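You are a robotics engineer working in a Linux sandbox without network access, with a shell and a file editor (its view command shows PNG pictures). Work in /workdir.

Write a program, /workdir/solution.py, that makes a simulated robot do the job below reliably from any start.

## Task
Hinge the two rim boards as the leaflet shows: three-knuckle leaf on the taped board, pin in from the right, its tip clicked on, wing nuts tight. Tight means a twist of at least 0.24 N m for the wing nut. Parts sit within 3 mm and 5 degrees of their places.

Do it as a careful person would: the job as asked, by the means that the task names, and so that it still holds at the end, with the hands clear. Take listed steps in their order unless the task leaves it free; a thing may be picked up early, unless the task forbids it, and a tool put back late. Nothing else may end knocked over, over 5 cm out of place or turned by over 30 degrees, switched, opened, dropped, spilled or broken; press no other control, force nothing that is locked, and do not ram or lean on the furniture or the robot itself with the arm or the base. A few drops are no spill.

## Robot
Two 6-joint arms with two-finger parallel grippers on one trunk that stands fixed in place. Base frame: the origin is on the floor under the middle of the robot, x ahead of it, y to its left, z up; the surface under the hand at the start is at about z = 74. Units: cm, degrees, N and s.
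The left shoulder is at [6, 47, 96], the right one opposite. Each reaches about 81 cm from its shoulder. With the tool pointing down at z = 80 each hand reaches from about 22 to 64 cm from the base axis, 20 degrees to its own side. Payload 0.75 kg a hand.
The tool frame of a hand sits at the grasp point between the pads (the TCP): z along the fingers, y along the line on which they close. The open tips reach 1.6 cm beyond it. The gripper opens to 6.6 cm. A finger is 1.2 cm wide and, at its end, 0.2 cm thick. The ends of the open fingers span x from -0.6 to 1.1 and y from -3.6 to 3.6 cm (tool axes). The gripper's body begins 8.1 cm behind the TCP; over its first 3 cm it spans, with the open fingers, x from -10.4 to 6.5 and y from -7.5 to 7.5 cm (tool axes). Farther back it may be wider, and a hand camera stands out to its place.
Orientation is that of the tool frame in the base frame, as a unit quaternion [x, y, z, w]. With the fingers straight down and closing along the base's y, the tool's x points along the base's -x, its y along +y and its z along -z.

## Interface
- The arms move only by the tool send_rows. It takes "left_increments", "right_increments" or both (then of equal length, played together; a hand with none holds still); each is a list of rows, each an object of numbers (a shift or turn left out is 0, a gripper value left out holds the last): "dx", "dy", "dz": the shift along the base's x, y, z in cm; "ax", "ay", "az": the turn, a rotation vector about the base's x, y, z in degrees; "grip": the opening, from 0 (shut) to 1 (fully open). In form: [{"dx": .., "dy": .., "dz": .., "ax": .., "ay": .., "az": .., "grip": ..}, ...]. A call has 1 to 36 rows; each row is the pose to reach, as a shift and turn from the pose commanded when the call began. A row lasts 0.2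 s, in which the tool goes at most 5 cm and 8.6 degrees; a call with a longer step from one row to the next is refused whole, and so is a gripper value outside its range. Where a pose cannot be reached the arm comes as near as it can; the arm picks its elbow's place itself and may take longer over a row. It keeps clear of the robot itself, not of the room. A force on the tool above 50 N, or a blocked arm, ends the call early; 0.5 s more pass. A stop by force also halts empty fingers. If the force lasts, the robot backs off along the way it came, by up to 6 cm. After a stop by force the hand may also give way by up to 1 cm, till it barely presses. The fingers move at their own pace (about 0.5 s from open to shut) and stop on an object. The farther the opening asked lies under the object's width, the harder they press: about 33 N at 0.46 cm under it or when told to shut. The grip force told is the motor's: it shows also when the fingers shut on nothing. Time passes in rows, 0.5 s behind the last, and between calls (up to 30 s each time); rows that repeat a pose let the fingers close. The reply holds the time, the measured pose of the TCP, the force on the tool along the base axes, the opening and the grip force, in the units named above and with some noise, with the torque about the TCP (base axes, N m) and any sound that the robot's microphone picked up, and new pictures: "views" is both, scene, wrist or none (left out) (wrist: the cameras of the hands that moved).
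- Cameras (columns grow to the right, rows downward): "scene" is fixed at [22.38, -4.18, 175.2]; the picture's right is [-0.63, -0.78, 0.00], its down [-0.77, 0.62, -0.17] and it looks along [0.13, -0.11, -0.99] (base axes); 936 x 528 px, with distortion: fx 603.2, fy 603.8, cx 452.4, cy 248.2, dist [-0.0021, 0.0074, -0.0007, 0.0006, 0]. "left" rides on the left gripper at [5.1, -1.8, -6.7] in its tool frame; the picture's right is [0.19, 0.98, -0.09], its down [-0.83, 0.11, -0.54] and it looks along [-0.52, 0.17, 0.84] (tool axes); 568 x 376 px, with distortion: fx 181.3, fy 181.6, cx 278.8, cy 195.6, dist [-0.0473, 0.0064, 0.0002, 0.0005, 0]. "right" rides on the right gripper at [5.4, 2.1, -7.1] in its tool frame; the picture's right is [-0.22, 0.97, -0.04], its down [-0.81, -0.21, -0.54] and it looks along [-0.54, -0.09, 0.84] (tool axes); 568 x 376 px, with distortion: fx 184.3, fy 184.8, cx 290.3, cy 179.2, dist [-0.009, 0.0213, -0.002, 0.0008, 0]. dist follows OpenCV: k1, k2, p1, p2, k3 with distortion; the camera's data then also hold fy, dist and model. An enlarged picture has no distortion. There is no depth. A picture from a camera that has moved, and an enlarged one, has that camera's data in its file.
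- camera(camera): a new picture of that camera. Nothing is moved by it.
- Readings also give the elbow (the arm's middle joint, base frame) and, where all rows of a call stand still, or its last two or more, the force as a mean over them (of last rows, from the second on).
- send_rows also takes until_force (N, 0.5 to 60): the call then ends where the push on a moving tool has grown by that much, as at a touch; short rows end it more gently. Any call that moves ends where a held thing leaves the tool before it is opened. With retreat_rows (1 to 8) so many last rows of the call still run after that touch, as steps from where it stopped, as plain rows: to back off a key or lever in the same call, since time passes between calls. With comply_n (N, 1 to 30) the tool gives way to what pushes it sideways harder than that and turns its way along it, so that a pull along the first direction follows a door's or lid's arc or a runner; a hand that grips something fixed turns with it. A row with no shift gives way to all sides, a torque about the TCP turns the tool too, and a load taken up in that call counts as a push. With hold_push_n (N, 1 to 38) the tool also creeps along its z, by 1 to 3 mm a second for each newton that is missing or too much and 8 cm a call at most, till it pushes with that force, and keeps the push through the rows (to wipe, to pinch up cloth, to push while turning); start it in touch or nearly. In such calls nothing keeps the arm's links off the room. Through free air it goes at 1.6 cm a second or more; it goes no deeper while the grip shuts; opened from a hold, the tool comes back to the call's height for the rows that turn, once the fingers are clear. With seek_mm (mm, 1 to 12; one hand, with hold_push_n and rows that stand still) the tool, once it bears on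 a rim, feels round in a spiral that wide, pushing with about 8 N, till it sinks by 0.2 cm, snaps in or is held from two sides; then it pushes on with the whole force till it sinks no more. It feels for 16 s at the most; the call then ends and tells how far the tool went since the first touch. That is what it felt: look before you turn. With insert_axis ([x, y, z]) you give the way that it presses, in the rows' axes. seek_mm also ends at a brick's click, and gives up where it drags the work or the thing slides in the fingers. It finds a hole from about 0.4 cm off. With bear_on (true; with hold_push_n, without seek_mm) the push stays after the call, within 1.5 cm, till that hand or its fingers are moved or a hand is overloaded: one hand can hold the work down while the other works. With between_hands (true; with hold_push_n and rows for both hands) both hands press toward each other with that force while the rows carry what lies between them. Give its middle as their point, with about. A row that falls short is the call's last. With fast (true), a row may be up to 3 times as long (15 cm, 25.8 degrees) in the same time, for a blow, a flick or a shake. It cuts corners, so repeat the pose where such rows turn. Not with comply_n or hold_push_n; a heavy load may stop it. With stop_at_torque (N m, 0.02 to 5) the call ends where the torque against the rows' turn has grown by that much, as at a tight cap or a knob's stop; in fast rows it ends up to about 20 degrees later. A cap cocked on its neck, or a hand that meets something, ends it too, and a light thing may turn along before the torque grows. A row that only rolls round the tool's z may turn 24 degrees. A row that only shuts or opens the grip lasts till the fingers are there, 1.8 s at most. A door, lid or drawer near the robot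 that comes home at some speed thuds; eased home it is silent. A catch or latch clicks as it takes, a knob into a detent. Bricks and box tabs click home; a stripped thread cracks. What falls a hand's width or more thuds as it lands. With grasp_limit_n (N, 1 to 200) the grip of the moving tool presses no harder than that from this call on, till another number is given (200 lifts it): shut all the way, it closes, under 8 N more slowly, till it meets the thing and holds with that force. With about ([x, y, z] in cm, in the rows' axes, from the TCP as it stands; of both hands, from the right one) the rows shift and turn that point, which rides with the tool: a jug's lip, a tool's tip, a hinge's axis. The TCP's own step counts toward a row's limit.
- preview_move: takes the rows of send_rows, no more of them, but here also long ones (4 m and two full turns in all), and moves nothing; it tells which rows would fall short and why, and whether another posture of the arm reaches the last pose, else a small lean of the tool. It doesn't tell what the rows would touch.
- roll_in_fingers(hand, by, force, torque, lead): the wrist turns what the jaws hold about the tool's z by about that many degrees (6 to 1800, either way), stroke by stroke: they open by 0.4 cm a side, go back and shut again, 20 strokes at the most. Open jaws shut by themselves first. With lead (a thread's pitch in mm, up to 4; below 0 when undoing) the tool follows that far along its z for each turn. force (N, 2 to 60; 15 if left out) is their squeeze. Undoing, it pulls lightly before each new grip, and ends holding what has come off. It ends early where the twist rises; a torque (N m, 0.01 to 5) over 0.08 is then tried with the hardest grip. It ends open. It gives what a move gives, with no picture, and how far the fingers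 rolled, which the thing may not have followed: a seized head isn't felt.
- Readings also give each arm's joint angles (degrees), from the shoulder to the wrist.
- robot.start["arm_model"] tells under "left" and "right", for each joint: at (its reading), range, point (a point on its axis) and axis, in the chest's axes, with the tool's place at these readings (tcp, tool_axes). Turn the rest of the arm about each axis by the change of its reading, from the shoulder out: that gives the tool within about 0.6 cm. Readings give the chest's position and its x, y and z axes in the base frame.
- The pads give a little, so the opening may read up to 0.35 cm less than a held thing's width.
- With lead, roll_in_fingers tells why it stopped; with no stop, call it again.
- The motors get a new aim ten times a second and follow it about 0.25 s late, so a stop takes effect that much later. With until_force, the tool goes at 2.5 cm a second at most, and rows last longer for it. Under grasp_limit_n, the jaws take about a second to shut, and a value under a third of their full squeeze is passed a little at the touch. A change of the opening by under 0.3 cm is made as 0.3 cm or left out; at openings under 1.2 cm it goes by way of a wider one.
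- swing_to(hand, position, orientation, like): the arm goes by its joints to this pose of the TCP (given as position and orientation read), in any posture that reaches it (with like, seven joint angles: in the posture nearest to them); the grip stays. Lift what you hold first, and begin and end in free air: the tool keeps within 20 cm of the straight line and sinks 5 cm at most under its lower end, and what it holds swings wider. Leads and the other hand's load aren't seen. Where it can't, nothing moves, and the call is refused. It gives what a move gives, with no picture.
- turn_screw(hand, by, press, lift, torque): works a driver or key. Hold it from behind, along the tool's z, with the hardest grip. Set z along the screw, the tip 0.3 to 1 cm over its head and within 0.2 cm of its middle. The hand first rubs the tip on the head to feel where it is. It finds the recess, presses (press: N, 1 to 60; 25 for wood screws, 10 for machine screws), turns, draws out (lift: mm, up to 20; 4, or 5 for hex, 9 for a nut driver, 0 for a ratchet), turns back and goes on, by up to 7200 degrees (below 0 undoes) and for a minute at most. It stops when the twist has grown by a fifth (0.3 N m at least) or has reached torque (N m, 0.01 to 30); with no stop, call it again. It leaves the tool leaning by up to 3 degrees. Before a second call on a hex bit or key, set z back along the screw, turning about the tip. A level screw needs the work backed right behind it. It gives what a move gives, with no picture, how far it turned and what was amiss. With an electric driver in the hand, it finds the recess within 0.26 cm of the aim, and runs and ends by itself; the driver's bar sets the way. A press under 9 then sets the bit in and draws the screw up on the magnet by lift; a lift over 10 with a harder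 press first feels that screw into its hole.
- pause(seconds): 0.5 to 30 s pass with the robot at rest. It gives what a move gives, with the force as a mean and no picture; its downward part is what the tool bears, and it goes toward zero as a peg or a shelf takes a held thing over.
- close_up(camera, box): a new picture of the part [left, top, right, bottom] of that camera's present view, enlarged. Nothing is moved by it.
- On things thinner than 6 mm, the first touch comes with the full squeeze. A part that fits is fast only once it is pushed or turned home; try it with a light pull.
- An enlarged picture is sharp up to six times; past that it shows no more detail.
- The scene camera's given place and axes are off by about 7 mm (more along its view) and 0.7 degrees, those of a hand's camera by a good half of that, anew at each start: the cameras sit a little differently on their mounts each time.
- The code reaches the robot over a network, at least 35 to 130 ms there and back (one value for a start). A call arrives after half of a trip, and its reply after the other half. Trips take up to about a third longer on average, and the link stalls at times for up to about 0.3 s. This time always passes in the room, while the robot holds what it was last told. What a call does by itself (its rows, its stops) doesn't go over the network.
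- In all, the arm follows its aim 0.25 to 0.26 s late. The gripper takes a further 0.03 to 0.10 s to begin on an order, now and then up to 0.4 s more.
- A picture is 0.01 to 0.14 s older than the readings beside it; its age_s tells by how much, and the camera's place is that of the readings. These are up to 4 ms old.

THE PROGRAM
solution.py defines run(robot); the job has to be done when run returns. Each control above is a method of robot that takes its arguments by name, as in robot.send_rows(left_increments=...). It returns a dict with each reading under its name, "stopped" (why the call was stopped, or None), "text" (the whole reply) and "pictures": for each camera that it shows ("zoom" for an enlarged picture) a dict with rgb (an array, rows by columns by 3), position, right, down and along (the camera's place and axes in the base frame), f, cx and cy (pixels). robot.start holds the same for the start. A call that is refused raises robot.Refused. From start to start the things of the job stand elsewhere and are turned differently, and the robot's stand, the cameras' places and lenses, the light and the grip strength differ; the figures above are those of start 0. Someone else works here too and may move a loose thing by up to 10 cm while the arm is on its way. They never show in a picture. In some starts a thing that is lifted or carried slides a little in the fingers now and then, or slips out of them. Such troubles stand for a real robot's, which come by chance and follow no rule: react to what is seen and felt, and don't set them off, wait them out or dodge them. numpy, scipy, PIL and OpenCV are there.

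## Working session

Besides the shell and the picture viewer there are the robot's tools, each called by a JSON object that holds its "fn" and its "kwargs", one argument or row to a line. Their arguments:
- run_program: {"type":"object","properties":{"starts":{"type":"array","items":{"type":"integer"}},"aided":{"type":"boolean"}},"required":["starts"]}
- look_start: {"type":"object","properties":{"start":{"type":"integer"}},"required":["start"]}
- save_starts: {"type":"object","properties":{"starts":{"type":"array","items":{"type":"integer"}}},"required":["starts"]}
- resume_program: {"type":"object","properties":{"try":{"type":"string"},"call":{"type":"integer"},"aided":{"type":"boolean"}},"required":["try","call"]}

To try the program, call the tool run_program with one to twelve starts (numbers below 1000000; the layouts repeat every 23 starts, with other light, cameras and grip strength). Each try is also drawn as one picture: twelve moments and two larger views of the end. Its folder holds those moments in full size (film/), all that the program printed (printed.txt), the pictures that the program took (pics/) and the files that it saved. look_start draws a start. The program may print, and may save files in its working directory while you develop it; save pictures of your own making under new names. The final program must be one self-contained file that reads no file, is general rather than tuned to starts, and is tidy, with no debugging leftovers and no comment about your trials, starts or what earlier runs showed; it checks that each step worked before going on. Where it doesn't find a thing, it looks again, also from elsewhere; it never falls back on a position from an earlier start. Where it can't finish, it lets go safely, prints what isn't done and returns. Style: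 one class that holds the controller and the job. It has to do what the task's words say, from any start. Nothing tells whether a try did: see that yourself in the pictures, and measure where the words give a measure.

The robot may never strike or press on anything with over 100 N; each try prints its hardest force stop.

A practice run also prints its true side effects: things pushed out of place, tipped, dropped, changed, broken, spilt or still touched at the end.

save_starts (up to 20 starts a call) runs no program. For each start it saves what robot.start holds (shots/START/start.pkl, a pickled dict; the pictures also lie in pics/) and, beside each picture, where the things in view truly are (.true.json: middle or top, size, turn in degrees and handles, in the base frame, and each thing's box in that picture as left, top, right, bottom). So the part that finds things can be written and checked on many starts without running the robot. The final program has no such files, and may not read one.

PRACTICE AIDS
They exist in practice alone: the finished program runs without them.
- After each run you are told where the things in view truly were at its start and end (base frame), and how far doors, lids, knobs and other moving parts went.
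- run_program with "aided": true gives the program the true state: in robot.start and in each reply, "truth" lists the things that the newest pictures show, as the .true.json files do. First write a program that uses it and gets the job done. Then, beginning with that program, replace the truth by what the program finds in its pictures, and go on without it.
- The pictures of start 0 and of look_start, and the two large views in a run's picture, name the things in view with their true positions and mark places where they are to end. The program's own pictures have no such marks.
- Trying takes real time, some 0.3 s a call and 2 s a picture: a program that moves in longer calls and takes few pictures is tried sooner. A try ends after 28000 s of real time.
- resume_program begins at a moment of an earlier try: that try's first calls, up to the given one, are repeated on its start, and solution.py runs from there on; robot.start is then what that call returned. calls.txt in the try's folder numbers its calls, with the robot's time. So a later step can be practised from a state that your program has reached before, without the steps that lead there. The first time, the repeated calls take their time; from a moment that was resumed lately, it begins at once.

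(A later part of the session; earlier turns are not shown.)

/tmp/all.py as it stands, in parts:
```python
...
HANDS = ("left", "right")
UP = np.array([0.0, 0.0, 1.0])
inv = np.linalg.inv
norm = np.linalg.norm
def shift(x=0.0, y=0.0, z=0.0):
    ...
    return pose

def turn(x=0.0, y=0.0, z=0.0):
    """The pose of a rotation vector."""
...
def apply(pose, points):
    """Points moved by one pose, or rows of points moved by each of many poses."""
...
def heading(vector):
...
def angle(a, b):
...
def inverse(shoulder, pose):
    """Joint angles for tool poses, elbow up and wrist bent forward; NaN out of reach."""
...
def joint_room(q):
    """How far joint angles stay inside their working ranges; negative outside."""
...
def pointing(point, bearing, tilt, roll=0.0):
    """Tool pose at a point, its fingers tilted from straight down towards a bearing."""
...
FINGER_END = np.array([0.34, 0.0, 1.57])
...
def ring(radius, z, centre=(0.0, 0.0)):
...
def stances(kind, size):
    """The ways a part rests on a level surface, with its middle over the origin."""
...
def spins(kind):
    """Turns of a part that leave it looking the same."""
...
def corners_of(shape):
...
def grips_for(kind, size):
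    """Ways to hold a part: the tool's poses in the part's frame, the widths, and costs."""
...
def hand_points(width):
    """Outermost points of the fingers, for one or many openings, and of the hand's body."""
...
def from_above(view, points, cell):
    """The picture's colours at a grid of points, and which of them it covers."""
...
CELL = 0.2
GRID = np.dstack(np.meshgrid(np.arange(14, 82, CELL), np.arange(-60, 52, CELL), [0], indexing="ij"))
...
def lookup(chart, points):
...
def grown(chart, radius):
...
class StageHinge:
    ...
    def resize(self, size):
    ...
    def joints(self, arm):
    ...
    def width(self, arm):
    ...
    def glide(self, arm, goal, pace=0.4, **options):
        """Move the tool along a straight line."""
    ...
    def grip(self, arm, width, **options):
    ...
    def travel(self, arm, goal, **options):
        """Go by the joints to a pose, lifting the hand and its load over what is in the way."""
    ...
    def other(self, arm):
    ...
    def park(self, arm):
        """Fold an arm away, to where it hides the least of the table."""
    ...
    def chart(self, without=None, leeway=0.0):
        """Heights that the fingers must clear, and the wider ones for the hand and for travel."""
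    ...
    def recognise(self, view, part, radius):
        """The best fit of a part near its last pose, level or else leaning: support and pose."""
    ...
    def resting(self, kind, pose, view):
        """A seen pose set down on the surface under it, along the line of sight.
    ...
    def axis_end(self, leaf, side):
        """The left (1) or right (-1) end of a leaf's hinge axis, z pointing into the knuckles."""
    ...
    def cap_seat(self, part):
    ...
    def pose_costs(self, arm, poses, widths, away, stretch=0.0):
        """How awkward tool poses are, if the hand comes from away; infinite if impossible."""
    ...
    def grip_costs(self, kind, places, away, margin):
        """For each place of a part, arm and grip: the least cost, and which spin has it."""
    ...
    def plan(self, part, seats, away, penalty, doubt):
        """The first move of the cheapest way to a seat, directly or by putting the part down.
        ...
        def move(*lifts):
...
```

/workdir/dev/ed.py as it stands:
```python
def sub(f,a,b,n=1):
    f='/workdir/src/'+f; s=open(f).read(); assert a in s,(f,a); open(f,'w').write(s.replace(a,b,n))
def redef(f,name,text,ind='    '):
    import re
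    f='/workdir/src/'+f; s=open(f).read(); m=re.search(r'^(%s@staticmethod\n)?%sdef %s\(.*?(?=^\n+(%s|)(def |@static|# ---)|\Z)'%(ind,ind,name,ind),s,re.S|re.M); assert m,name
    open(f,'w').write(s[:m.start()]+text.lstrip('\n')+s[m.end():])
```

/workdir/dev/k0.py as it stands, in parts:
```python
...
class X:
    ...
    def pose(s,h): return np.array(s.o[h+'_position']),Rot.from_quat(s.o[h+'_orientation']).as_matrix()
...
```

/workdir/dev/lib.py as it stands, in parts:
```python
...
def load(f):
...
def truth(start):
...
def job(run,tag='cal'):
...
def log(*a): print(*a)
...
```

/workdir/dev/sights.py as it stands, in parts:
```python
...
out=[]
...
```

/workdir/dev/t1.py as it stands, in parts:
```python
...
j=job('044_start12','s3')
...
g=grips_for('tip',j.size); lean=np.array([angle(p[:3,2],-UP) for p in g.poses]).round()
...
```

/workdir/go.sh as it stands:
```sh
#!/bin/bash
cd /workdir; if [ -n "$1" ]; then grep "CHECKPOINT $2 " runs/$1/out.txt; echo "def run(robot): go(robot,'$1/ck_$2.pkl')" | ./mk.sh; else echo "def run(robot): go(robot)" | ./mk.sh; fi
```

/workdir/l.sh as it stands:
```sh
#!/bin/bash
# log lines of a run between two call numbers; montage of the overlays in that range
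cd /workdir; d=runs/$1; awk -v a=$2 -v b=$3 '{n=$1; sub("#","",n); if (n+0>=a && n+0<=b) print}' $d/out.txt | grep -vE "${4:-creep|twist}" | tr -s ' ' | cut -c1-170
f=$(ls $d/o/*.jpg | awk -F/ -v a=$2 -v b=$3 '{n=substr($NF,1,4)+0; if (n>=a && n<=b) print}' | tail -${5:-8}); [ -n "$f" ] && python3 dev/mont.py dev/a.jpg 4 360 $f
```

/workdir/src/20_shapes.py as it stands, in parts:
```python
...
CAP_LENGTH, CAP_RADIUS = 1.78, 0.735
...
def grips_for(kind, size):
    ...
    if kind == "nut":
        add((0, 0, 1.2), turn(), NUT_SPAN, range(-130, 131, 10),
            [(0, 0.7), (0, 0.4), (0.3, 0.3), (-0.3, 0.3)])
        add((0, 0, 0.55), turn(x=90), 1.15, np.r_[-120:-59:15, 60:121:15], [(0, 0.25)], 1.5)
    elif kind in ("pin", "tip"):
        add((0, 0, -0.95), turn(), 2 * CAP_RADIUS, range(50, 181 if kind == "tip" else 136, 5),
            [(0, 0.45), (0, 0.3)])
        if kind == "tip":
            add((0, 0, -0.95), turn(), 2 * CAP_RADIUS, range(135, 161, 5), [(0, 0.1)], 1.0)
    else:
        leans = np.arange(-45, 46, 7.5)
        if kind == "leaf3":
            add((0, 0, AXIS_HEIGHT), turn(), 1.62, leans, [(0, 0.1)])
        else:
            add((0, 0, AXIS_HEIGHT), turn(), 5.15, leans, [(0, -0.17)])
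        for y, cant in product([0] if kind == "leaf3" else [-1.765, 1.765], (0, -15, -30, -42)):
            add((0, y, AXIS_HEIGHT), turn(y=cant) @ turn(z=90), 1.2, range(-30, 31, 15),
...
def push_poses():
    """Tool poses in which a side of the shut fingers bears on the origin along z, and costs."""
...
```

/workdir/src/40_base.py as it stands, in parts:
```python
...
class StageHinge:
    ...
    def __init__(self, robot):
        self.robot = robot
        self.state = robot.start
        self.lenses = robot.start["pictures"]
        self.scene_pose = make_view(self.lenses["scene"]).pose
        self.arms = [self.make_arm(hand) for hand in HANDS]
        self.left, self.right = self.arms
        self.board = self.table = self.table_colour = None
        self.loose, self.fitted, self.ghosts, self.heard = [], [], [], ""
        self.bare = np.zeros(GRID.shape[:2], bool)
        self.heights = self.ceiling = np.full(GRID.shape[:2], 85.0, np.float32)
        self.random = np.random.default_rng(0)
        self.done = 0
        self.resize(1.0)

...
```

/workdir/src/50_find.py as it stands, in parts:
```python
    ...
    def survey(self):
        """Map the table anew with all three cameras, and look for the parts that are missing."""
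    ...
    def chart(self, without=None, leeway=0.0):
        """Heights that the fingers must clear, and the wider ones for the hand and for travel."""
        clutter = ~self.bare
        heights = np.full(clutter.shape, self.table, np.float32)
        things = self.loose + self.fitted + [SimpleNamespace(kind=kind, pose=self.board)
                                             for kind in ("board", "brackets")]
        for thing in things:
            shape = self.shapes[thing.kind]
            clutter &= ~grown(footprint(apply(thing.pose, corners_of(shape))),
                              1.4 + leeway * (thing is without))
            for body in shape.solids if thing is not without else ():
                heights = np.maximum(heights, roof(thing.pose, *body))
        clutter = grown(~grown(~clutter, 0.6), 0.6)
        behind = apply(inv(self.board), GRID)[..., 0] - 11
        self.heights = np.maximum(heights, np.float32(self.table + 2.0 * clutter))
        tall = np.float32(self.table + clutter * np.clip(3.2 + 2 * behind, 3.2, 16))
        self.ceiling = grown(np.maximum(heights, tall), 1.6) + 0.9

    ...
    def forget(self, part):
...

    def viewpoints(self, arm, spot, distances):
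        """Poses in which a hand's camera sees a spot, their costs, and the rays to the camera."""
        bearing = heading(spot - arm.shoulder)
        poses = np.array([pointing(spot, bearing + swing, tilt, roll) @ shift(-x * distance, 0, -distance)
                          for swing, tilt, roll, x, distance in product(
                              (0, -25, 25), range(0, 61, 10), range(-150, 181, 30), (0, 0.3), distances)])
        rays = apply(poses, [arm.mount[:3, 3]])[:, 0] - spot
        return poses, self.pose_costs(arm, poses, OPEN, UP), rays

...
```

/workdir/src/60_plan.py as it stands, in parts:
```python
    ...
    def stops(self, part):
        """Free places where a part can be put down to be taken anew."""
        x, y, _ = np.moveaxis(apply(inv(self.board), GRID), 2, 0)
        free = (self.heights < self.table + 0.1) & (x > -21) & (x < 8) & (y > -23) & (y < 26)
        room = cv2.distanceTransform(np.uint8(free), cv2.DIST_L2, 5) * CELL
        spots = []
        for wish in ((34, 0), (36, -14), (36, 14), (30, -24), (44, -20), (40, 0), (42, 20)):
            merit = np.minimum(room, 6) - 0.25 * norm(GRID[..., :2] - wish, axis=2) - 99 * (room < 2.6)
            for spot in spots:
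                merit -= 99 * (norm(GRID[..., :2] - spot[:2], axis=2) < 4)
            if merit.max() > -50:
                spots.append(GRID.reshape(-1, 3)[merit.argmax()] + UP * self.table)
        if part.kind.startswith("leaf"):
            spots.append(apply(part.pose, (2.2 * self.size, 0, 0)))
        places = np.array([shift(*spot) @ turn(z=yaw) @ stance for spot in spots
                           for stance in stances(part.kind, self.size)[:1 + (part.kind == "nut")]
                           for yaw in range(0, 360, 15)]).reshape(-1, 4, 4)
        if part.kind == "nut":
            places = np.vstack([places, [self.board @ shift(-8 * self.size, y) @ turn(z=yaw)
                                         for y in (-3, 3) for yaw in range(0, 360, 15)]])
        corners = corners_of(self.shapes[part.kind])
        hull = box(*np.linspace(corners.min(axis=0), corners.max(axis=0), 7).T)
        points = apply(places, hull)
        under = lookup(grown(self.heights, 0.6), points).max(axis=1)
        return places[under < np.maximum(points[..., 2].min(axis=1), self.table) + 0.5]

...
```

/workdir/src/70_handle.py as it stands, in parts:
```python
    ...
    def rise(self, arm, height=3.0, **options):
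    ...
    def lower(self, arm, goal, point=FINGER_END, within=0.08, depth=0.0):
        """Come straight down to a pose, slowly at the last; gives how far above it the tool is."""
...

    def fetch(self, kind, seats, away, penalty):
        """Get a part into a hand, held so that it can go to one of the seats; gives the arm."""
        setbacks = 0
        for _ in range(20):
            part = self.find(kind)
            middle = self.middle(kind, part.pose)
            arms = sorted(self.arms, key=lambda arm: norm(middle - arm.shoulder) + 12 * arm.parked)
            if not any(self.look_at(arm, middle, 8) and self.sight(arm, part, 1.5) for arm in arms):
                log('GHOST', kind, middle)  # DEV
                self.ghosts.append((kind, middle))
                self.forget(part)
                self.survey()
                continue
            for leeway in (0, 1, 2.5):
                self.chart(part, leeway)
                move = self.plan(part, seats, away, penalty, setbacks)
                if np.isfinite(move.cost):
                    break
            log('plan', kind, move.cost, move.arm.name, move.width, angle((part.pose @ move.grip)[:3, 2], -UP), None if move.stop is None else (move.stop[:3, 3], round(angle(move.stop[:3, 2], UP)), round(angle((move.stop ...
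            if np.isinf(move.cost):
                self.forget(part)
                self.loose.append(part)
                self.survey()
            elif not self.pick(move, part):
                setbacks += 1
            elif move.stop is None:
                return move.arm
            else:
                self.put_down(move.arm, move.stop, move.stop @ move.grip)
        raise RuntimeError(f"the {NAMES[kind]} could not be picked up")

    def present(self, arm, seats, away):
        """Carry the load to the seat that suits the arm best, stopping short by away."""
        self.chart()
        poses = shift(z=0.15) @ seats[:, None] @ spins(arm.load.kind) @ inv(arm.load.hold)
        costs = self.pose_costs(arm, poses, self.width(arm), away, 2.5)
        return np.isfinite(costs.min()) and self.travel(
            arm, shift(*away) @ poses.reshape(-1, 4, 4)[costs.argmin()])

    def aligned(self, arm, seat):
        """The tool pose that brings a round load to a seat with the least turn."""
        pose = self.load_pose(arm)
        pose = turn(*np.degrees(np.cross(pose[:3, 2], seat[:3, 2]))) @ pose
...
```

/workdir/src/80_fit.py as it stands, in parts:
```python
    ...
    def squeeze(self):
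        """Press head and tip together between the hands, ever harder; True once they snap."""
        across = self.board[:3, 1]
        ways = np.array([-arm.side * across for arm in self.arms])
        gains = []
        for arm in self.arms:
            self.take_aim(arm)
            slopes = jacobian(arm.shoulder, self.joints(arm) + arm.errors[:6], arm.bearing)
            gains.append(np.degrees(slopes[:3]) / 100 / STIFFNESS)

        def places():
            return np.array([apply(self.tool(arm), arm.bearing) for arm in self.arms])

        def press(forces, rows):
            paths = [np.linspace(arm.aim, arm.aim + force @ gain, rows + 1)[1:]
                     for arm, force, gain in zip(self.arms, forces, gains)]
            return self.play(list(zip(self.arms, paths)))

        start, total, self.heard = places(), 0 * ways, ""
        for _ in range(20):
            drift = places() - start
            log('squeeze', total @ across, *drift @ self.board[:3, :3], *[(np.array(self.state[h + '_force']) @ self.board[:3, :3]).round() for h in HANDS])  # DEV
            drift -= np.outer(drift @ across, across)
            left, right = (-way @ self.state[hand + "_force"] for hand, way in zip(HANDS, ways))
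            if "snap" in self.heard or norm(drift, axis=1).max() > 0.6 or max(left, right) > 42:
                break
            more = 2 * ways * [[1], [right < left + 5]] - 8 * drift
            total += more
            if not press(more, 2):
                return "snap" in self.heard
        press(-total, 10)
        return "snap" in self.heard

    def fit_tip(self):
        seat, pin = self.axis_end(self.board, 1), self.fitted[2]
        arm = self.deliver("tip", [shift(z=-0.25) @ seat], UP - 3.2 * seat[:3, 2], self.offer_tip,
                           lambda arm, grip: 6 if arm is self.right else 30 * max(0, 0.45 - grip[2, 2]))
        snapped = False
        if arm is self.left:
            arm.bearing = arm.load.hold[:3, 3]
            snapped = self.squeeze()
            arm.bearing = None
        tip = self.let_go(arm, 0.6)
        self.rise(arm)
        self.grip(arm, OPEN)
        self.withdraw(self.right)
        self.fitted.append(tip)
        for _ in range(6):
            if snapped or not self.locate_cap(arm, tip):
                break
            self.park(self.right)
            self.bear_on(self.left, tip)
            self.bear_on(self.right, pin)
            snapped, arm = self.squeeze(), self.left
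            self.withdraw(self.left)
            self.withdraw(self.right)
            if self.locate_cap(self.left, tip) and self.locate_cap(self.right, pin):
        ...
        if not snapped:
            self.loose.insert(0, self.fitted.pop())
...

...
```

```bash
cd /workdir/dev && cat >> t1.py <<'E'
print('---')
poses=(seats[:,None,None]@spins('tip')[:,None]@g.poses)[0]
for arm in j.arms:
    q,qa=(inverse(arm.shoulder,shift(*o)@poses)-arm.errors[:6] for o in ((0,0,0),away))
    room=np.minimum(joint_room(q),joint_room(qa))
    f,b=(apply(poses,p) for p in hand_points(g.widths+.4))
    touch=(f[...,2]-lookup(j.heights,f)).min(-1); clear=(b[...,2]-lookup(j.ceiling,b)).min(-1)
    ok=(room>0)&(poses[...,2,2]<-.3)
    print(arm.name,arm.errors,ok.sum(),np.unique(lean[ok.any(0)]),'touch',np.sort(touch[ok])[-5:],'clear',np.sort(clear[ok])[-3:])
    i=np.unravel_index(np.where(ok,touch,-9).argmax(),ok.shape); k=(f[i][:,2]-lookup(j.heights,f[i])).argmin(); print(k,apply(inv(j.board),f[i][k]),lookup(j.heights,f[i][k])-j.board[2,3])
for p in j.fitted: print(p.kind,(inv(j.board)@p.pose)[:3,2:].T)
E
python3 t1.py | sed -n '/---/,$p'
```

```text
---
left [ 0.78 -0.13 -0.11 -2.86  0.89  0.64  0.   -0.06 -0.25] 181 [ 85.  90.  95. 100. 105. 110. 115. 120. 125. 130. 135. 140. 145. 150.] touch [-0.16 -0.15 -0.15 -0.13 -0.12] clear [4.6  6.23 6.36]
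23 [-0.96  5.67 -0.12] 6.492714987871295e-08
right [ 1.34  0.61 -0.42 -4.26  1.53  1.43 -0.19  0.05 -0.46] 58 [50. 55. 60. 65. 70.] touch [-0.33 -0.27 -0.25 -0.23 -0.21] clear [2.78 2.9  3.55]
22 [-0.93  5.1  -0.21] 6.492714987871295e-08
leaf3 [[ 0.01  0.    1.  ]
 [-0.03  0.03  0.02]]
leaf2 [[-0.01 -0.01  1.  ]
 [ 0.08  0.02  0.1 ]]
pin [[ 0.01  1.   -0.02]
 [ 0.1  -4.5   0.85]]
```

```bash
cd /workdir/dev && cat > feas.py <<'E'
from lib import *
B=pickle.load(open('boards.pkl','rb'))
j=job('044_start12','s3'); j.loose=[]; j.bare[:]=True
for s,b in (B.items() if isinstance(B,dict) else enumerate(B)):
    if s==0: print(b)
E
python3 feas.py
```

```text
(array([[  0.97,   0.22,   0.  ,  46.84],
       [ -0.22,   0.97,   0.  , -16.89],
       [  0.  ,   0.  ,   1.  ,  77.51],
       [  0.  ,   0.  ,   0.  ,   1.  ]]), np.float64(0.9966415316184306), [array([ 5.99, 46.98, 96.  ]), array([  5.99, -47.02,  96.  ])])
```

```bash
cd /workdir/dev && cat > feas.py <<'E'
from lib import *
B=pickle.load(open('boards.pkl','rb'))
j=job('044_start12','s3'); j.loose=[]; j.bare[:]=True
g=np.random.default_rng(0)
for s,b in (B.items() if isinstance(B,dict) else enumerate(B)):
    j.board=b[0]; j.resize(.95); j.table=j.board[2,3]-3.7*j.size
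    j.fitted=[SimpleNamespace(kind=k,pose=p) for k,p in (('leaf3',j.board),('leaf2',j.board@turn(z=180)),('pin',j.axis_end(j.board,-1)))]
    j.chart(); seat=j.axis_end(j.board,1); out=[]
    gr=grips_for('tip',j.size); lean=np.array([angle(p[:3,2],-UP) for p in gr.poses]).round()
    for m in (-.25,-.15,-.05):
        f=j.grip_costs('tip',np.array([shift(z=m)@seat]),UP-3.2*seat[:3,2],.4)[0].min(0)
        out.append('/'.join('%d-%d'%(lean[np.isfinite(x)].min(),lean[np.isfinite(x)].max()) if np.isfinite(x).any() else '-' for x in f))
    print(s,j.board[:2,3].round(),round(heading(j.board[:,0])),*out)
E
python3 feas.py
```

```text
0 [ 47. -17.] -13 -/60-100 -/50-100 -/50-105
1 [46. -2.] -14 90-155/60-65 80-155/50-65 75-155/50-70
2 [45. 13.] 6 60-155/- 50-155/- 50-155/-
3 [51.  5.] 9 85-155/- 80-155/- 75-155/-
4 [51.  8.] 10 75-155/- 75-155/- 70-155/-
5 [46.  5.] 1 70-155/- 70-155/- 65-155/-
6 [56. -5.] -35 -/- -/- -/-
7 [50.  5.] 9 80-155/- 80-155/- 75-155/-
8 [48.  3.] 9 80-155/- 80-155/- 75-155/-
9 [54.  7.] 2 85-155/- 80-155/- 75-155/-
10 [46.  8.] 9 65-155/- 65-155/- 60-155/-
11 [53. -0.] -4 90-155/- 90-155/- 90-155/-
12 [57. -6.] -9 -/- -/- -/-
13 [47.  0.] -8 85-155/- 80-155/50-55 75-155/50-65
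14 [53.  4.] 6 90-155/- 80-155/- 80-155/-
15 [51. 11.] 5 65-155/- 65-155/- 60-155/-
16 [52. -7.] -10 -/60-65 -/50-65 110-145/50-75
17 [ 47. -14.] -11 -/60-90 -/50-100 135-140/50-100
18 [ 50. -10.] -12 -/60-75 -/50-80 120-140/50-80
19 [55.  3.] -4 90-155/- 85-155/- 85-155/-
20 [54. -6.] -5 -/- -/50-50 110-150/50-65
21 [47.  1.] -13 80-155/- 80-155/50-50 70-155/50-60
22 [45. -2.] 4 85-155/60-70 80-155/50-80 80-155/50-90
```

```bash
cd /workdir/dev && cat > e1.py <<'E'
from ed import *
sub('20_shapes.py',"range(135, 161, 5), [(0, 0.1)], 1.0)","np.r_[50:71:5, 110:161:5], [(0, 0.1)], 1.5)")
sub('70_handle.py',"self.plan(part, seats, away, penalty, setbacks)","self.plan(part, shift(z=0.1 * leeway) @ seats, away, penalty, setbacks)")
redef('70_handle.py','present','''
    def present(self, arm, seats, away):
        """Carry the load to the seat that suits the arm best, stopping short by away."""
        self.chart()
        for slack in (0.15, 0.4):
            poses = shift(z=slack) @ seats[:, None] @ spins(arm.load.kind) @ inv(arm.load.hold)
            costs = self.pose_costs(arm, poses, self.width(arm), away, 2.5)
            if np.isfinite(costs.min()):
                return self.travel(arm, shift(*away) @ poses.reshape(-1, 4, 4)[costs.argmin()])
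        return False
''')
E
python3 e1.py; cat > feas.py <<'E'
from lib import *
B=pickle.load(open('boards.pkl','rb'))
j=job('044_start12','s3'); j.loose=[]; j.bare[:]=True
for x,y,yaw in ((55,-5.3,-9),(57,-6,-9),(56,-5,-12),(54,-6,-5),(52,-7,-10),(50,-10,-12),(47,-17,-13),(55,3,-4),(54,7,2),(51,11,5),(45,13,6)):
    j.board=shift(x,y,77.5)@turn(z=yaw); j.resize(.95); j.table=j.board[2,3]-3.7*j.size
    j.fitted=[SimpleNamespace(kind=k,pose=p) for k,p in (('leaf3',j.board),('leaf2',j.board@turn(z=180)),('pin',j.axis_end(j.board,-1)))]
    j.chart(); seat=j.axis_end(j.board,1); out=[]
    gr=grips_for('tip',j.size); lean=np.array([angle(p[:3,2],-UP) for p in gr.poses]).round()
    for m in (-.25,-.15,0):
        f=j.grip_costs('tip',np.array([shift(z=m)@seat]),UP-3.2*seat[:3,2],.4)[0].min(0)
        out.append('/'.join('%d-%d'%(lean[np.isfinite(x)].min(),lean[np.isfinite(x)].max()) if np.isfinite(x).any() else '-' for x in f))
    j.fitted.append(SimpleNamespace(kind='tip',pose=seat))
    for arm,part in ((j.left,j.fitted[3]),(j.right,j.fitted[2])):
        poses,costs=push_poses(); end=j.cap_seat(part)@shift(z=-CAP_LENGTH*j.size); ready=end@shift(z=-.8)@poses
        own=arm.side*apply(inv(j.board)@ready,hand_points(0)[1])[...,1]; j.chart(without=part)
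        costs=costs+j.pose_costs(arm,shift(z=-.15)@ready,0,3*UP); costs[own.min(1)<2]=np.inf; out.append(round(costs.min(),1))
    print(x,y,yaw,*out)
E
python3 feas.py; cd ..; ./l.sh 044_start0 440 720 "creep|twist|NOTE|locate" 0 | grep -vE "squeeze \[-?[0-9]\. " | awk '/squeeze/{c++; if(c%3)next} {print}' | cut -c1-130 | head -40
```

```text
55 -5.3 -9 115-115/- 115-130/50-60 100-140/50-70 1.4 0.6
57 -6 -9 -/- -/50-55 110-125/50-65 1.8 0.6
56 -5 -12 -/- -/50-55 100-125/50-60 1.5 0.6
54 -6 -5 110-115/50-65 110-130/50-65 100-150/50-70 1.2 0.5
52 -7 -10 110-115/50-70 110-130/50-70 95-145/50-80 1.2 0.5
50 -10 -12 115-115/50-75 115-130/50-85 100-140/50-90 1.4 0.4
47 -17 -13 -/50-100 -/50-100 -/50-105 3.1 0.4
55 3 -4 90-155/- 85-155/- 80-155/- 0.7 1.0
54 7 2 85-155/- 80-155/- 70-155/- 0.6 1.3
51 11 5 65-155/- 60-155/- 60-155/- 0.4 1.8
45 13 6 50-155/- 50-155/- 50-155/- 0.4 1.2
#448 bear right 0.375 [ 0.98 -0. 0.87] [ 0.98 -0. 0.19]
#497 squeeze [-14. 14.] [ 0.07 -0.08 -0.03] [-0.03 0.06 -0.02] [-1. 23. 14.] [-10. -31. 4.]
 #500 ['stopped in row 2 (left hand): the force on the tool passed its limit at 51 N (the readings are from after the stop); the c
#510 ends 0.615
#512 bear left 2.133 [0.28 0.49 0.87] [0. 0.91 0.41]
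#532 bear right 0.375 [ 0.98 -0. 0.87] [ 0.98 -0. 0.19]
#567 squeeze [-10. 8.] [ 0. -0.07 0.02] [-0. 0.01 -0. ] [-25. 37. 10.] [ -5. -22. 4.]
#570 squeeze [-16. 14.] [ 0.04 -0.11 0.01] [-0. 0.02 -0.01] [-4. 25. 13.] [ -6. -28. 3.]
#573 squeeze [-22. 16.] [ 0.06 -0.12 0.01] [ 0. 0.02 -0.01] [-3. 31. 15.] [ -9. -33. 4.]
 #574 ['stopped in row 2 (left hand): the force on the tool passed its limit at 50 N (the readings are from after the stop); the c
#584 ends 0.63
#586 bear left 2.133 [0.28 0.49 0.87] [0. 0.91 0.41]
#616 bear right 0.375 [ 0.98 -0. 0.87] [ 0.98 -0. 0.19]
 #652 ['stopped in row 2 (left hand): the force on the tool passed its limit at 50 N (the readings are from after the stop); the c
#662 ends 0.636
#664 bear left 2.133 [0.28 0.49 0.87] [0. 0.91 0.41]
#698 bear right 0.375 [ 0.98 -0. 0.87] [ 0.98 -0. 0.19]
```

```bash
cd /workdir; grep -c "np.r_\[50:71:5" src/20_shapes.py; grep -E "squeeze|heard|passed" runs/044_start0/out.txt | tr -s ' ' | sed 's/squeeze //' | cut -c1-110 | awk '{n=$1; sub("#","",n)} (n+0>=561 && n+0<=575) || (n+0>=640&&n+0<=653)|| (n+0>=780&&n+0<=830)'; for s in 3 11; do grep -E "squeeze|heard" runs/044_start$s/out.txt | tr -s ' ' | sed 's/squeeze //' | cut -c1-110 | tail -3; done; awk '$1==573' runs/044_start0/lags.txt | python3 -c "
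import sys,numpy as np
np.set_printoptions(precision=1,suppress=True,linewidth=200)
for l in sys.stdin: print(np.array(l.split(),float)[8:])"
```

```text
1
#562 [0. 0.] [0. 0. 0.] [0. 0. 0.] [-26. 26. 10.] [-10. -15. 4.]
#563 [-2. 2.] [ 0. -0.01 0.01] [-0.01 0.01 0. ] [-22. 26. 10.] [-10. -17. 3.]
#564 [-4. 4.] [ 0.02 -0.03 -0. ] [ 0.02 0. -0.01] [-1. 10. 14.] [-10. -18. 2.]
#565 [-6. 4.] [ 0.02 -0.02 0.01] [-0. 0.01 -0. ] [-7. 16. 8.] [ -9. -20. 7.]
#566 [-8. 6.] [ 0.01 -0.03 0.01] [-0. 0.01 -0. ] [-18. 29. 8.] [ -8. -19. 5.]
#567 [-10. 8.] [ 0. -0.07 0.02] [-0. 0.01 -0. ] [-25. 37. 10.] [ -5. -22. 4.]
#568 [-12. 10.] [ 0.01 -0.08 0.02] [ 0.01 0.01 -0. ] [-18. 35. 11.] [ -5. -23. 4.]
#569 [-14. 12.] [ 0.02 -0.1 0.02] [-0.01 0.02 -0.01] [-5. 25. 16.] [ -4. -25. 1.]
#570 [-16. 14.] [ 0.04 -0.11 0.01] [-0. 0.02 -0.01] [-4. 25. 13.] [ -6. -28. 3.]
#571 [-18. 16.] [ 0.04 -0.11 0.01] [-0. 0.02 -0.01] [-2. 26. 14.] [-10. -32. 3.]
#572 [-20. 16.] [ 0.05 -0.11 0.01] [-0. 0.02 -0.01] [-1. 26. 14.] [ -6. -31. 4.]
#573 [-22. 16.] [ 0.06 -0.12 0.01] [ 0. 0.02 -0.01] [-3. 31. 15.] [ -9. -33. 4.]
 #574 ['stopped in row 2 (left hand): the force on the tool passed its limit at 50 N (the readings are from af
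#650 [0. 0.] [0. 0. 0.] [0. 0. 0.] [-27. 29. 12.] [-10. -13. 1.]
#651 [-2. 2.] [ 0. -0.01 0. ] [ 0. 0. -0.02] [-31. 32. 13.] [ -6. -14. 4.]
 #652 ['stopped in row 2 (left hand): the force on the tool passed its limit at 50 N (the readings are from af
#812 [0. 0.] [0. 0. 0.] [0. 0. 0.] [5. 1. 8.] [-10. -15. 3.]
#813 [-2. 0.] [ 0.01 -0. -0. ] [-0.01 -0. -0. ] [-7. 14. 10.] [-11. -14. 2.]
#814 [-4. 2.] [ 0.01 -0.01 0.01] [0. 0. 0.01] [-3. 13. 9.] [ -6. -13. 4.]
#815 [-6. 4.] [-0.01 -0.05 0.02] [-0. 0.01 0.01] [-4. 15. 6.] [ -8. -20. 5.]
#816 [-8. 6.] [ 0.03 -0.07 0. ] [ 0.01 -0.01 0.01] [ 1. 14. 8.] [-11. -22. 6.]
#817 [-10. 6.] [ 0.03 -0.09 0.01] [ 0.01 -0.01 0.01] [-10. 25. 8.] [-11. -21. 7.]
#818 [-12. 8.] [ 0.03 -0.09 0.01] [ 0.01 -0.01 0.01] [-11. 30. 6.] [ -7. -22. 10.]
#819 [-14. 10.] [ 0.04 -0.13 0. ] [ 0.01 -0.02 0.01] [-2. 22. 8.] [-10. -28. 8.]
 #820 ['heard: snap']
#820 [-16. 10.] [-0.13 -0.57 0.02] [-0. 0. 0.02] [-2. 24. 3.] [ -7. -25. 10.]
#566 [-8. 8.] [-0.18 -0.54 0.12] [-0.1 -0.1 0.02] [-9. 26. 2.] [ -7. -20. 4.]
 #567 ['heard: snap']
#567 [-10. 10.] [-0.13 -0.72 0.22] [-0.15 0.34 0.13] [-5. 20. 1.] [ 4. -14. 4.]
#397 [-8. 6.] [-0.17 -0.35 0.02] [ 0.11 -0.04 -0.01] [ 3. 10. -4.] [-10. -22. 3.]
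 #398 ['heard: snap']
#398 [-10. 6.] [-0.17 -0.56 0.07] [-0.01 0.14 0.03] [ 2. 12. -4.] [ -4. -17. 3.]
[-53.7  63.7  43.4   0.9  34.9 146.6   3.6  31.4  15.1   0.6   0.1  -0. ]
[ 26.3  36.3  90.4  13.1  55.5 119.1 -15.2 -30.5   3.5  -0.1   0.1   0. ]
```

```bash
cd /workdir/dev && cat > e1.py <<'E'
from ed import *
sub('80_fit.py',"""            left, right = (-way @ self.state[hand + "_force"] for hand, way in zip(HANDS, ways))
""","""            forces = np.array([self.state[hand + "_force"] for hand in HANDS])
            left, right = -(ways * forces).sum(axis=1)
""")
sub('80_fit.py',"""            more = 2 * ways * [[1], [right < left + 5]] - 8 * drift
""","""            relief = 0.3 * (forces * outward).sum(axis=1) * (norm(forces, axis=1) > 35) * stretched
            more = 2 * ways * [[1], [right < left + 5]] - 8 * drift + relief[:, None] * outward
""")
sub('80_fit.py',"""        start, total, self.heard = places(), 0 * ways, ""
""","""        start, total, self.heard = places(), 0 * ways, ""
        outward = start - [arm.shoulder for arm in self.arms]
        outward /= norm(outward, axis=1, keepdims=True)
        stretched = [self.joints(arm)[2] < 60 for arm in self.arms]
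""")
sub('80_fit.py','''ever harder; True once they snap."""''','''ever harder; True once they snap.

        Along a stretched arm, friction reads as a large force; that is eased near the limit.
        """''')
sub('80_fit.py',"""        for _ in range(6):
            if snapped""","""        for _ in range(10):
            if snapped""")
E
python3 e1.py; cd ..; for s in 0 3 8; do echo "== $s"; grep -B14 "OFFER FAILED leaf2" runs/044_start$s/out.txt | head -15 | tr -s ' ' | sed 's/ creep//' | cut -c1-75 | tr '\n' '|'; grep "OFFER FAILED leaf2" runs/044_start$s/out.txt; done
```

```text
== 0
#195 sink 0.288 [0.03 0.04] 0.0 [0.09 0.39 0.04]|#196 sink 0.215 [0.09 0.04] 0.0 [ 0.13 0.43 -0.09]|#197 sink 0.265 [-0.27 -0.1 ] 0.0 [0.09 0.68 0.45]|#198 sink 0.105 [-0.14 -0.03] 0.0 [ 0.03 0.75 -0.18]|#199 sink 0.095 [-0.13 -0.03] 0.0 [-0.02 0.74 -0.32]|#200 sink 0.009 [-0.04 0.05] 0.0 [-0.08 0.63 -0.09]|#201 sink -0.099 [-0.05 0.07] 0.0 [-0.14 0.55 0.05]|#202 sink -0.139 [-0.06 0.06] 0.041 [-0.14 0.47 0.04]|#203 sink -0.139 [-0.07 0.06] 0.161 [-0.15 0.4 -0.06]|#204 sink -0.206 [-0.05 0.06] 0.146 [-0.12 0.21 0.18]|#205 sink -0.266 [-0.07 0.06] 0.12 [-0.13 0.23 0.07]|#205 0.179 [-0.07 0.06 0. ] 0.0|#206 -0.001 [-0.07 0.06 0. ] 0.0|#207 load leaf2 5.13 0.706 [ -0.28 -0.04 0.06 0.37 -17.3 0.41]|#208 OFFER FAILED leaf2|#208 OFFER FAILED leaf2
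#248 OFFER FAILED leaf2
== 3
#251 sink 0.023 [0.08 0.04] 0.104 [-0.79 -0.39 0.42]|#252 sink -0.025 [0.08 0.04] 0.128 [-0.77 -0.57 0.62]|#253 sink -0.046 [0.04 0.05] 0.204 [-0.77 -0.43 0.17]|#254 sink -0.046 [0.03 0.05] 0.324 [-0.76 -0.51 0.09]|#255 sink -0.045 [0.03 0.07] 0.444 [-0.74 -0.68 0.18]|#256 sink -0.045 [0.02 0.08] 0.564 [-0.74 -0.74 0.06]|#256 0.389 [0.02 0.08 0. ] 0.0|#257 0.391 [0.01 0.09 0. ] 0.15|#258 0.386 [-0.01 0.12 0. ] 0.294|#259 0.378 [-0.04 0.17 0. ] 0.427|#260 0.327 [-0.16 0.17 0. ] 0.475|#261 0.264 [-0.33 0.18 0. ] 0.5|#262 0.264 [-0.35 0.19 0. ] 0.65|#263 load leaf2 4.99 0.836 [-0.18 -0.01 -0.24 0.92 -8.17 -0. ]|#264 OFFER FAILED leaf2|#264 OFFER FAILED leaf2
== 8
#178 sink 0.135 [-0.05 0.06] 0.053 [0.13 0.65 0.92]|#179 sink 0.144 [-0.06 0.11] 0.173 [0.14 0.6 0.77]|#180 sink 0.141 [-0.09 0.13] 0.293 [0.11 0.53 0.67]|#181 sink 0.141 [-0.11 0.17] 0.413 [0.13 0.45 0.59]|#182 sink 0.08 [-0.1 0.18] 0.533 [0.12 0.41 0.55]|#183 sink 0.01 [-0.1 0.2] 0.555 [0.1 0.42 0.44]|#183 0.457 [-0.1 0.2 0. ] 0.0|#184 0.437 [-0.11 0.2 0. ] 0.11|#185 0.437 [-0.12 0.2 0. ] 0.26|#186 0.364 [-0.15 0.19 0. ] 0.263|#187 0.28 [-0.16 0.19 0. ] 0.247|#188 0.23 [-0.18 0.19 0. ] 0.297|#189 -0.033 [-0.25 0.19 0. ] 0.0|#190 load leaf2 5.13 0.851 [-0.09 -0.02 -0.13 0.58 -6.7 -0.12]|#191 OFFER FAILED leaf2|#191 OFFER FAILED leaf2
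```

```bash
cd /workdir; ./l.sh 044_start3 1200 1660 "creep|twist|NOTE|SURVEY|stroke|locate" 0 | grep -E "plan|LOST|sight" | awk 'NR<5 || NR>13' | cut -c1-120 | head -16; cd dev; cat > t1.py <<'E'
from lib import *
j=job('044_start3','s7'); print([(p.kind,p.pose[:3,3],p.pose[2,:3]) for p in j.loose], apply(inv(j.board),j.loose[0].pose[:3,3]))
j.loose=[]; j.bare[:]=True; j.board=shift(0,25)@j.board; j.fitted=[]; j.chart()
for d in (58,61,63,65,67,69):
    spot=j.right.shoulder+apply(turn(z=25),(d,0,0)); spot[2]=j.table
    P=np.array([shift(*spot)@turn(z=25+y)@stances('nut',j.size)[0] for y in range(0,181,10)])
    c=j.grip_costs('nut',P,3*UP,.7)[0][:,1]; w=grips_for('nut',j.size).widths>2
    print(d,''.join('B' if np.isfinite(x[w]).any() and np.isfinite(x[~w]).any() else 'w' if np.isfinite(x[w]).any() else 'h' if np.isfinite(x).any() else '.' for x in c))
D=[]
for s in range(23):
    for k,v in truth(s).items():
        for p in v: D.append((round(min(norm(p[:2]-(6,47)),norm(p[:2]-(6,-47)))),s,k))
print(sorted(D)[::-1][:16])
E
python3 t1.py; cd ..; n=$(grep -m1 "plan nut inf" runs/044_start3/out.txt | sed 's/#//; s/ .*//'); python3 dev/mont.py dev/a.jpg 3 420 runs/044_start3/o/$(printf %04d $n)_nut.jpg $(ls runs/044_start3/o/15[4-7]*_nut.jpg | tail -2)
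```

```text
#1333 sight nut 0.981 [ 0. 0.04 -0.2 0.54 0.07 -0.17] h 0.361 [-1. -0. 0.] 1.0
#1333 plan nut inf left 3.084 40.095 None
#1364 sight nut 0.913 [ 0. -0.04 0.02 9.28 -9.41 -0.34] h 0.58 [-0.97 0.22 -0.04] 1.0
#1364 plan nut inf left 3.084 37.693 None
#1519 plan nut 15.155 right 1.108 29.627 (array([ 44.2 , -14.03, 75.13]), 90, 30)
#1521 sight nut 0.776 [-0.08 -0.04 -0.3 1.44 1.09 -0.29] h 0.262 [-1. -0.01 -0. ] 1.0
#1546 sight nut 0.928 [ 0.08 -0.09 -0.05 -1.15 -1.41 0.02] h 0.421 [-0.96 0.29 0.02] 1.0
#1546 plan nut 8.65 right 3.084 10.254 (array([41.91, -0.96, 78.19]), 10, 70)
#1548 sight nut 0.77 [ 0.03 0.07 -0.08 0.07 -11.51 0.49] h 0.475 [-0.96 0.28 0.02] 1.0
#1566 LOST AT PICK 0.0 3.084
#1572 sight nut 0.269 [ -2.06 -2.32 -0.76 -77.31 -33.59 70.82] h -0.195 [-0.22 -0.31 0.92] -0.077
#1576 sight nut 0.311 [ -0.75 -1.09 0.26 -12.16 -8.49 -67.53] h 0.826 [-0.95 0.31 0.11] 0.113
#1607 sight nut 0.93 [ -0.09 0.21 0.21 -25.12 -6.97 2.18] h 0.821 [-0.9 0.03 -0.44] 1.0
#1607 plan nut 11.392 right 3.084 16.019 (array([41.91, -0.96, 78.37]), 28, 72)
#1609 sight nut 0.945 [ 0.01 -0.01 0.02 -0.73 -0.17 -0.49] h 0.904 [-0.89 0.01 -0.45] 1.0
#1642 sight nut 0.619 [ -0.13 -0.21 -1.44 12.14 -22.14 -0.22] h 2.487 [-0.02 0.03 1. ] 1.0
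[('nut', array([ 64.13, -19.09,  75.08]), array([-1.  , -0.01,  0.01]))] [ 11.12 -24.63  -3.  ]
58 BBBBBBBBBBBBBBBBBBB
61 wwwBBBBhhhhhBBBBwww
63 wwwwBBhhhhhhhBBwwww
65 wwwwwhhhhhhhhBwwwww
67 wwww..hhhhhh..wwwww
69 www.............www
[(71, 4, 'nut'), (70, 18, 'leaf2'), (70, 6, 'leaf2'), (69, 9, 'nut'), (68, 20, 'leaf2'), (68, 12, 'leaf2'), (67, 7, 'nut'), (67, 2, 'nut'), (65, 16, 'leaf2'), (65, 9, 'nut'), (65, 3, 'nut'), (65, 3, 'nut'), (64, 14, 'nut'), (64, 13, 'nut'), (64, 7, 'nut'), (63, 0, 'leaf2')]
```

View /workdir/dev/a.jpg

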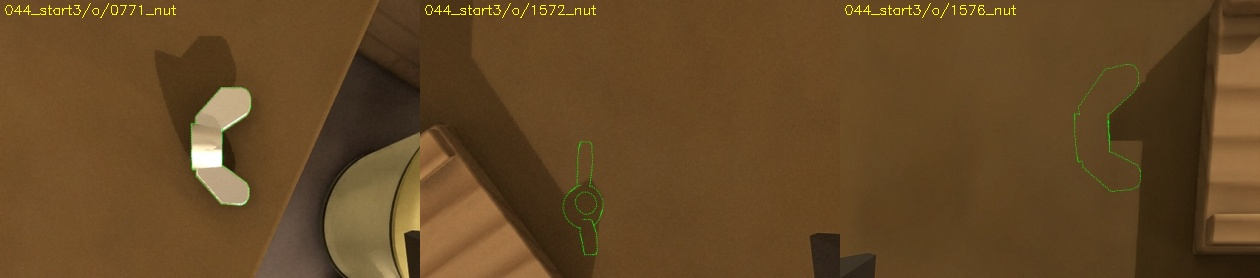

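```bash
cd /workdir; python3 - <<'E'
import numpy as np
for s,b in enumerate(open('dev/all.txt').read().split('-- ')[1:]):
    for l in b.split('\n')[1:]:
        l=l.strip()
        if l[:4] in('wing','two-','thre','pin ','ball') and 'rest' not in l:
            a=l.split('|'); p=np.array(a[0].split()[-3:],float); yaw,tilt=map(float,a[2].split())
            d,sh=min((np.hypot(p[0]-6,p[1]-y),y) for y in (47,-47)); be=np.degrees(np.arctan2(p[1]-sh,p[0]-6))
            if d>63.5: print(s,l[:5],p[:2],round(d,1),'long axis vs bearing',round((yaw-be+90)%180-90),tilt)
E
```

```text
2 wing  [55.5  1.5] 67.2 long axis vs bearing 62 90.0
3 wing  [59.3 -9.6] 65.1 long axis vs bearing 14 90.0
3 wing  [ 64.7 -19.3] 64.9 long axis vs bearing 8 90.0
4 wing  [63.3 -5.2] 70.9 long axis vs bearing -50 90.0
6 two-k [65.4  9.7] 70.1 long axis vs bearing -46 0.0
7 wing  [60.4 -8.2] 66.8 long axis vs bearing 33 90.0
7 wing  [53.3 -3.7] 64.1 long axis vs bearing -81 90.0
9 wing  [ 59.6 -10. ] 65.1 long axis vs bearing 77 90.0
9 wing  [ 66.  -13.7] 68.6 long axis vs bearing 75 90.0
12 two-k [67.2 16.4] 68.4 long axis vs bearing -70 0.0
13 wing  [ 58.4 -10.2] 64.0 long axis vs bearing 31 90.0
14 wing  [57.4 -9.2] 63.8 long axis vs bearing -50 90.0
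16 two-k [60.4 11.8] 64.8 long axis vs bearing -44 0.0
18 two-k [60.1  1.8] 70.5 long axis vs bearing 76 0.0
20 two-k [64.9 13.7] 67.7 long axis vs bearing -65 0.0
```

```bash
cd /workdir/dev; cat > t1.py <<'E'
from lib import *
j=job('044_start3','s7'); part=j.loose[0]; g=grips_for('nut',j.size)
for n in (771,1333,1364):
    v=load(f'/workdir/runs/044_start3/v/{n:04d}.pkl'); s,p=j.recognise(v,part,1.5); part.pose=j.resting('nut',p,v); part.rolled=False
    j.chart(part,2.5); poses=part.pose@g.poses; arm=j.right
    q,qa=(inverse(arm.shoulder,shift(*o)@poses)-arm.errors[:6] for o in ((0,0,0),3*UP))
    room=np.minimum(joint_room(q),joint_room(qa))
    f,b=(apply(poses,p) for p in hand_points(g.widths+.7))
    touch=(f[...,2]-lookup(j.heights,f)).min(-1); clear=(b[...,2]-lookup(j.ceiling,b)).min(-1)
    ok=(room>0)&(g.widths<2)
    print(n,round(s,2),part.pose[2]-[0,0,0,j.table],'room',room[ok],'touch',touch[ok],'clear',clear[ok])
E
python3 t1.py
```

```text
771 0.98 [-1.   -0.01  0.01  0.56] room [5.4  9.21] touch [0.08 0.09] clear [-0.09 -0.18]
1333 0.99 [-1.   -0.    0.    0.56] room [6.12 9.22] touch [0.09 0.09] clear [-0.14 -0.27]
1364 0.92 [-1.    0.07 -0.04  0.6 ] room [ 2.63  1.05 11.11 10.52] touch [0.13 0.13 0.04 0.04] clear [-3.41 -4.12 -1.21 -1.01]
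```

```bash
cd /workdir/dev; cat > e1.py <<'E'
from ed import *
sub('50_find.py',"""[..., 0] - 11
""","""[..., 0] - 11
        if leeway:
            behind -= 2 * leeway * (norm(GRID[..., :2] - without.pose[:2, 3], axis=2) < 12)
""")
sub('70_handle.py',"""    def fetch(self""",'''    def rake(self, part):
        """Pinch a small part that no proper grip reaches, and drag it to a nearer or freer place."""
        corners, middle = apply(part.pose, corners_of(self.shapes[part.kind])), self.middle(part.kind, part.pose)
        spot, width = np.r_[middle[:2], corners[:, 2].min()], 2 * norm(corners - middle, axis=1).max() + 0.5
        arm = min(self.arms, key=lambda arm: norm(spot - arm.shoulder))
        poses = np.array([pointing(spot, bearing, tilt) @ shift(0.013 * tilt, 0, 0.004 * tilt - 0.2)
                          @ turn(z=roll) @ shift(*-FINGER_END) for bearing, tilt, roll
                          in product(range(0, 360, 10), range(0, 66, 5), (0, 180))])
        costs = self.pose_costs(arm, poses, width, 3 * UP) + self.random.uniform(0, 0.3, len(poses))
        log('RAKE', costs.min(), arm.name, poses[costs.argmin()][:3, 2])  # DEV
        if np.isinf(costs.min()):
            return False
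        goal, pulls = poses[costs.argmin()], ring(6, 0.3)
        lanes = lookup(grown(self.heights, 2.4), np.linspace(spot, spot + pulls, 8)) > spot[2] + 0.4
        pull = pulls[(3 * lanes.sum(axis=0) + norm(spot + pulls - arm.shoulder, axis=1)).argmin()]
        self.park(self.other(arm))
        if self.travel(arm, shift(z=3) @ goal, grip=width) and self.lower(arm, goal, within=0.2) < 0.5:
            self.grip(arm, 0)
            self.glide(arm, shift(*pull) @ goal, 0.1)
            part.pose = shift(*pull * [1, 1, 0] * (self.width(arm) > 0.12)) @ part.pose
            self.grip(arm, self.width(arm) + 0.1)
            self.grip(arm, width)
        self.rise(arm)
        return True

    def fetch(self''')
sub('70_handle.py',"""            if np.isinf(move.cost):
                self.forget(part)
                self.loose.append(part)
                self.survey()
""","""            if np.isinf(move.cost):
                if kind not in ("nut", "tip") or not self.rake(part):
                    self.forget(part)
                    self.loose.append(part)
                    self.survey()
""")
E
python3 e1.py; python3 - <<'E'
from lib import *
for t in (0,25,45,60):
    for sx in (1,-1):
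        P=pointing((0,0,0),0,t)@shift(sx*0.013*t,0,0.004*t-.2); print(t,sx,P[:3,3],apply(P@shift(*-FINGER_END),hand_points(4)[0])[:,2].min())
E
grep -A11 -- "-- 3$" all.txt | grep -E "rest|nut"; cat > t1.py <<'E'
from lib import *
ims=[]
import re
c=[np.array(l.split('|')[0].split()[-3:],float) for l in open('all.txt').read().split('-- ')[4].split('\n') if 'pin rest' in l][0]
for f in sorted(glob.glob('/workdir/runs/044_start3/v/*.pkl')):
    v=load(f); t=np.arange(-8,8,.12); grid=c+np.dstack([*np.meshgrid(t,t),0*np.outer(t,t)])
    im,cov=from_above(v,grid,.12)
    if cov.mean()>.8 and (v.pose[2,3]-c[2])>1.2*norm(v.pose[:2,3]-c[:2]) and (not ims or v.n>last+25):
        im=np.clip(im[...,::-1]*1.4,0,255).astype('u1').copy(); cv2.putText(im,str(v.n),(2,12),0,.45,(0,255,255)); ims.append(im); last=v.n
while len(ims)%9: ims.append(0*ims[0])
cv2.imwrite('a.jpg',np.vstack([np.hstack(ims[i:i+9]) for i in range(0,len(ims),9)]))
E
python3 t1.py
```

```text
0 1 [-0.   0.   0.2] 0.19999999999999996
0 -1 [-0.   0.   0.2] 0.19999999999999996
25 1 [-0.34  0.   -0.05] -0.2580292872324119
25 -1 [0.25 0.   0.23] 0.01667258289904261
45 1 [-0.43  0.   -0.4 ] -0.7530687219636731
45 -1 [0.4  0.   0.43] 0.07424621202458748
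60 1 [-0.36  0.   -0.7 ] -1.1285125168440813
60 -1 [0.42 0.   0.66] 0.22248711305964286
   wing nut 50.2 -16.9 75.0 | 3.1 1.2 1.7 | -45.0 90
   wing nut 32.1 -9.4 75.2 | 3.1 1.2 1.7 | -50.0 0
   wing nut 59.3 -9.6 75.0 | 3.1 1.2 1.7 | 49.0 90
   wing nut 64.7 -19.3 75.0 | 3.1 1.2 1.7 | 33.0 90
   pin rest 40.4 -15.4 75.3 | 6.7 3.8 1.8 | -89.0 0
   leaf rest 41.4 25.7 75.2 | 6.7 20.9 1.7 | -84.0 0
```

View /workdir/dev/a.jpg

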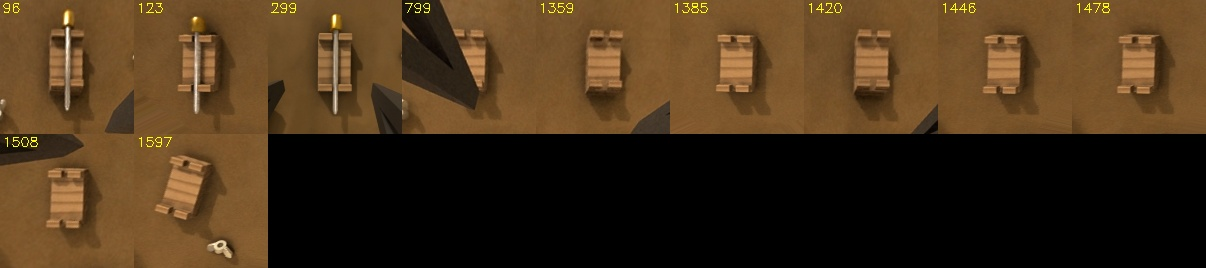

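```bash
cd /workdir/dev; cat > e1.py <<'E'
from ed import *
sub('70_handle.py',"shift(0.013 * tilt,","shift(-0.013 * tilt,")
sub('40_base.py',"        self.bare = np.zeros(GRID.shape[:2], bool)\n","        self.bare, self.rests = np.zeros((2, *GRID.shape[:2]), bool)\n")
sub('60_plan.py',"(y > -23) & (y < 26)\n        room = cv2.distanceTransform(np.uint8(free), cv2.DIST_L2, 5) * CELL\n","(y > -23) & (y < 26)\n        room = cv2.distanceTransform(np.uint8(free & ~self.rests), cv2.DIST_L2, 5) * CELL\n        ease = np.minimum(room, 6) - 10 * cv2.blur(np.float32(~self.bare), (31, 31)) - 99 * (room < 2.6)\n")
sub('60_plan.py',"merit = np.minimum(room, 6) - 0.25 * norm(GRID[..., :2] - wish, axis=2) - 99 * (room < 2.6)","merit = ease - 0.25 * norm(GRID[..., :2] - wish, axis=2)")
sub('50_find.py',"""    def viewpoints(""",'''    def note_rest(self, part):
        """A leaf or pin that lay above the table leaves its rest there, which may look like the table."""
        lowest = apply(part.pose, corners_of(self.shapes[part.kind]))[:, 2].min()
        if part.kind not in ("nut", "tip") and lowest > self.table + 0.3:
            distance = norm((GRID - self.middle(part.kind, part.pose))[..., :2], axis=2)
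            self.rests |= distance < (4 if part.kind == "pin" else 6)

    def viewpoints(''')
sub('70_handle.py',"""                self.forget(part)
                return True
""","""                self.forget(part)
                self.note_rest(part)
                return True
""")
E
python3 e1.py; cd ..; ./go.sh; rm -rf runs/0[12]?_* runs/00?_* runs/03[0-35-9]_*; df -h /workdir | tail -1
```

```text
/dev/vda        252G  4.0G   78G   5% /
```

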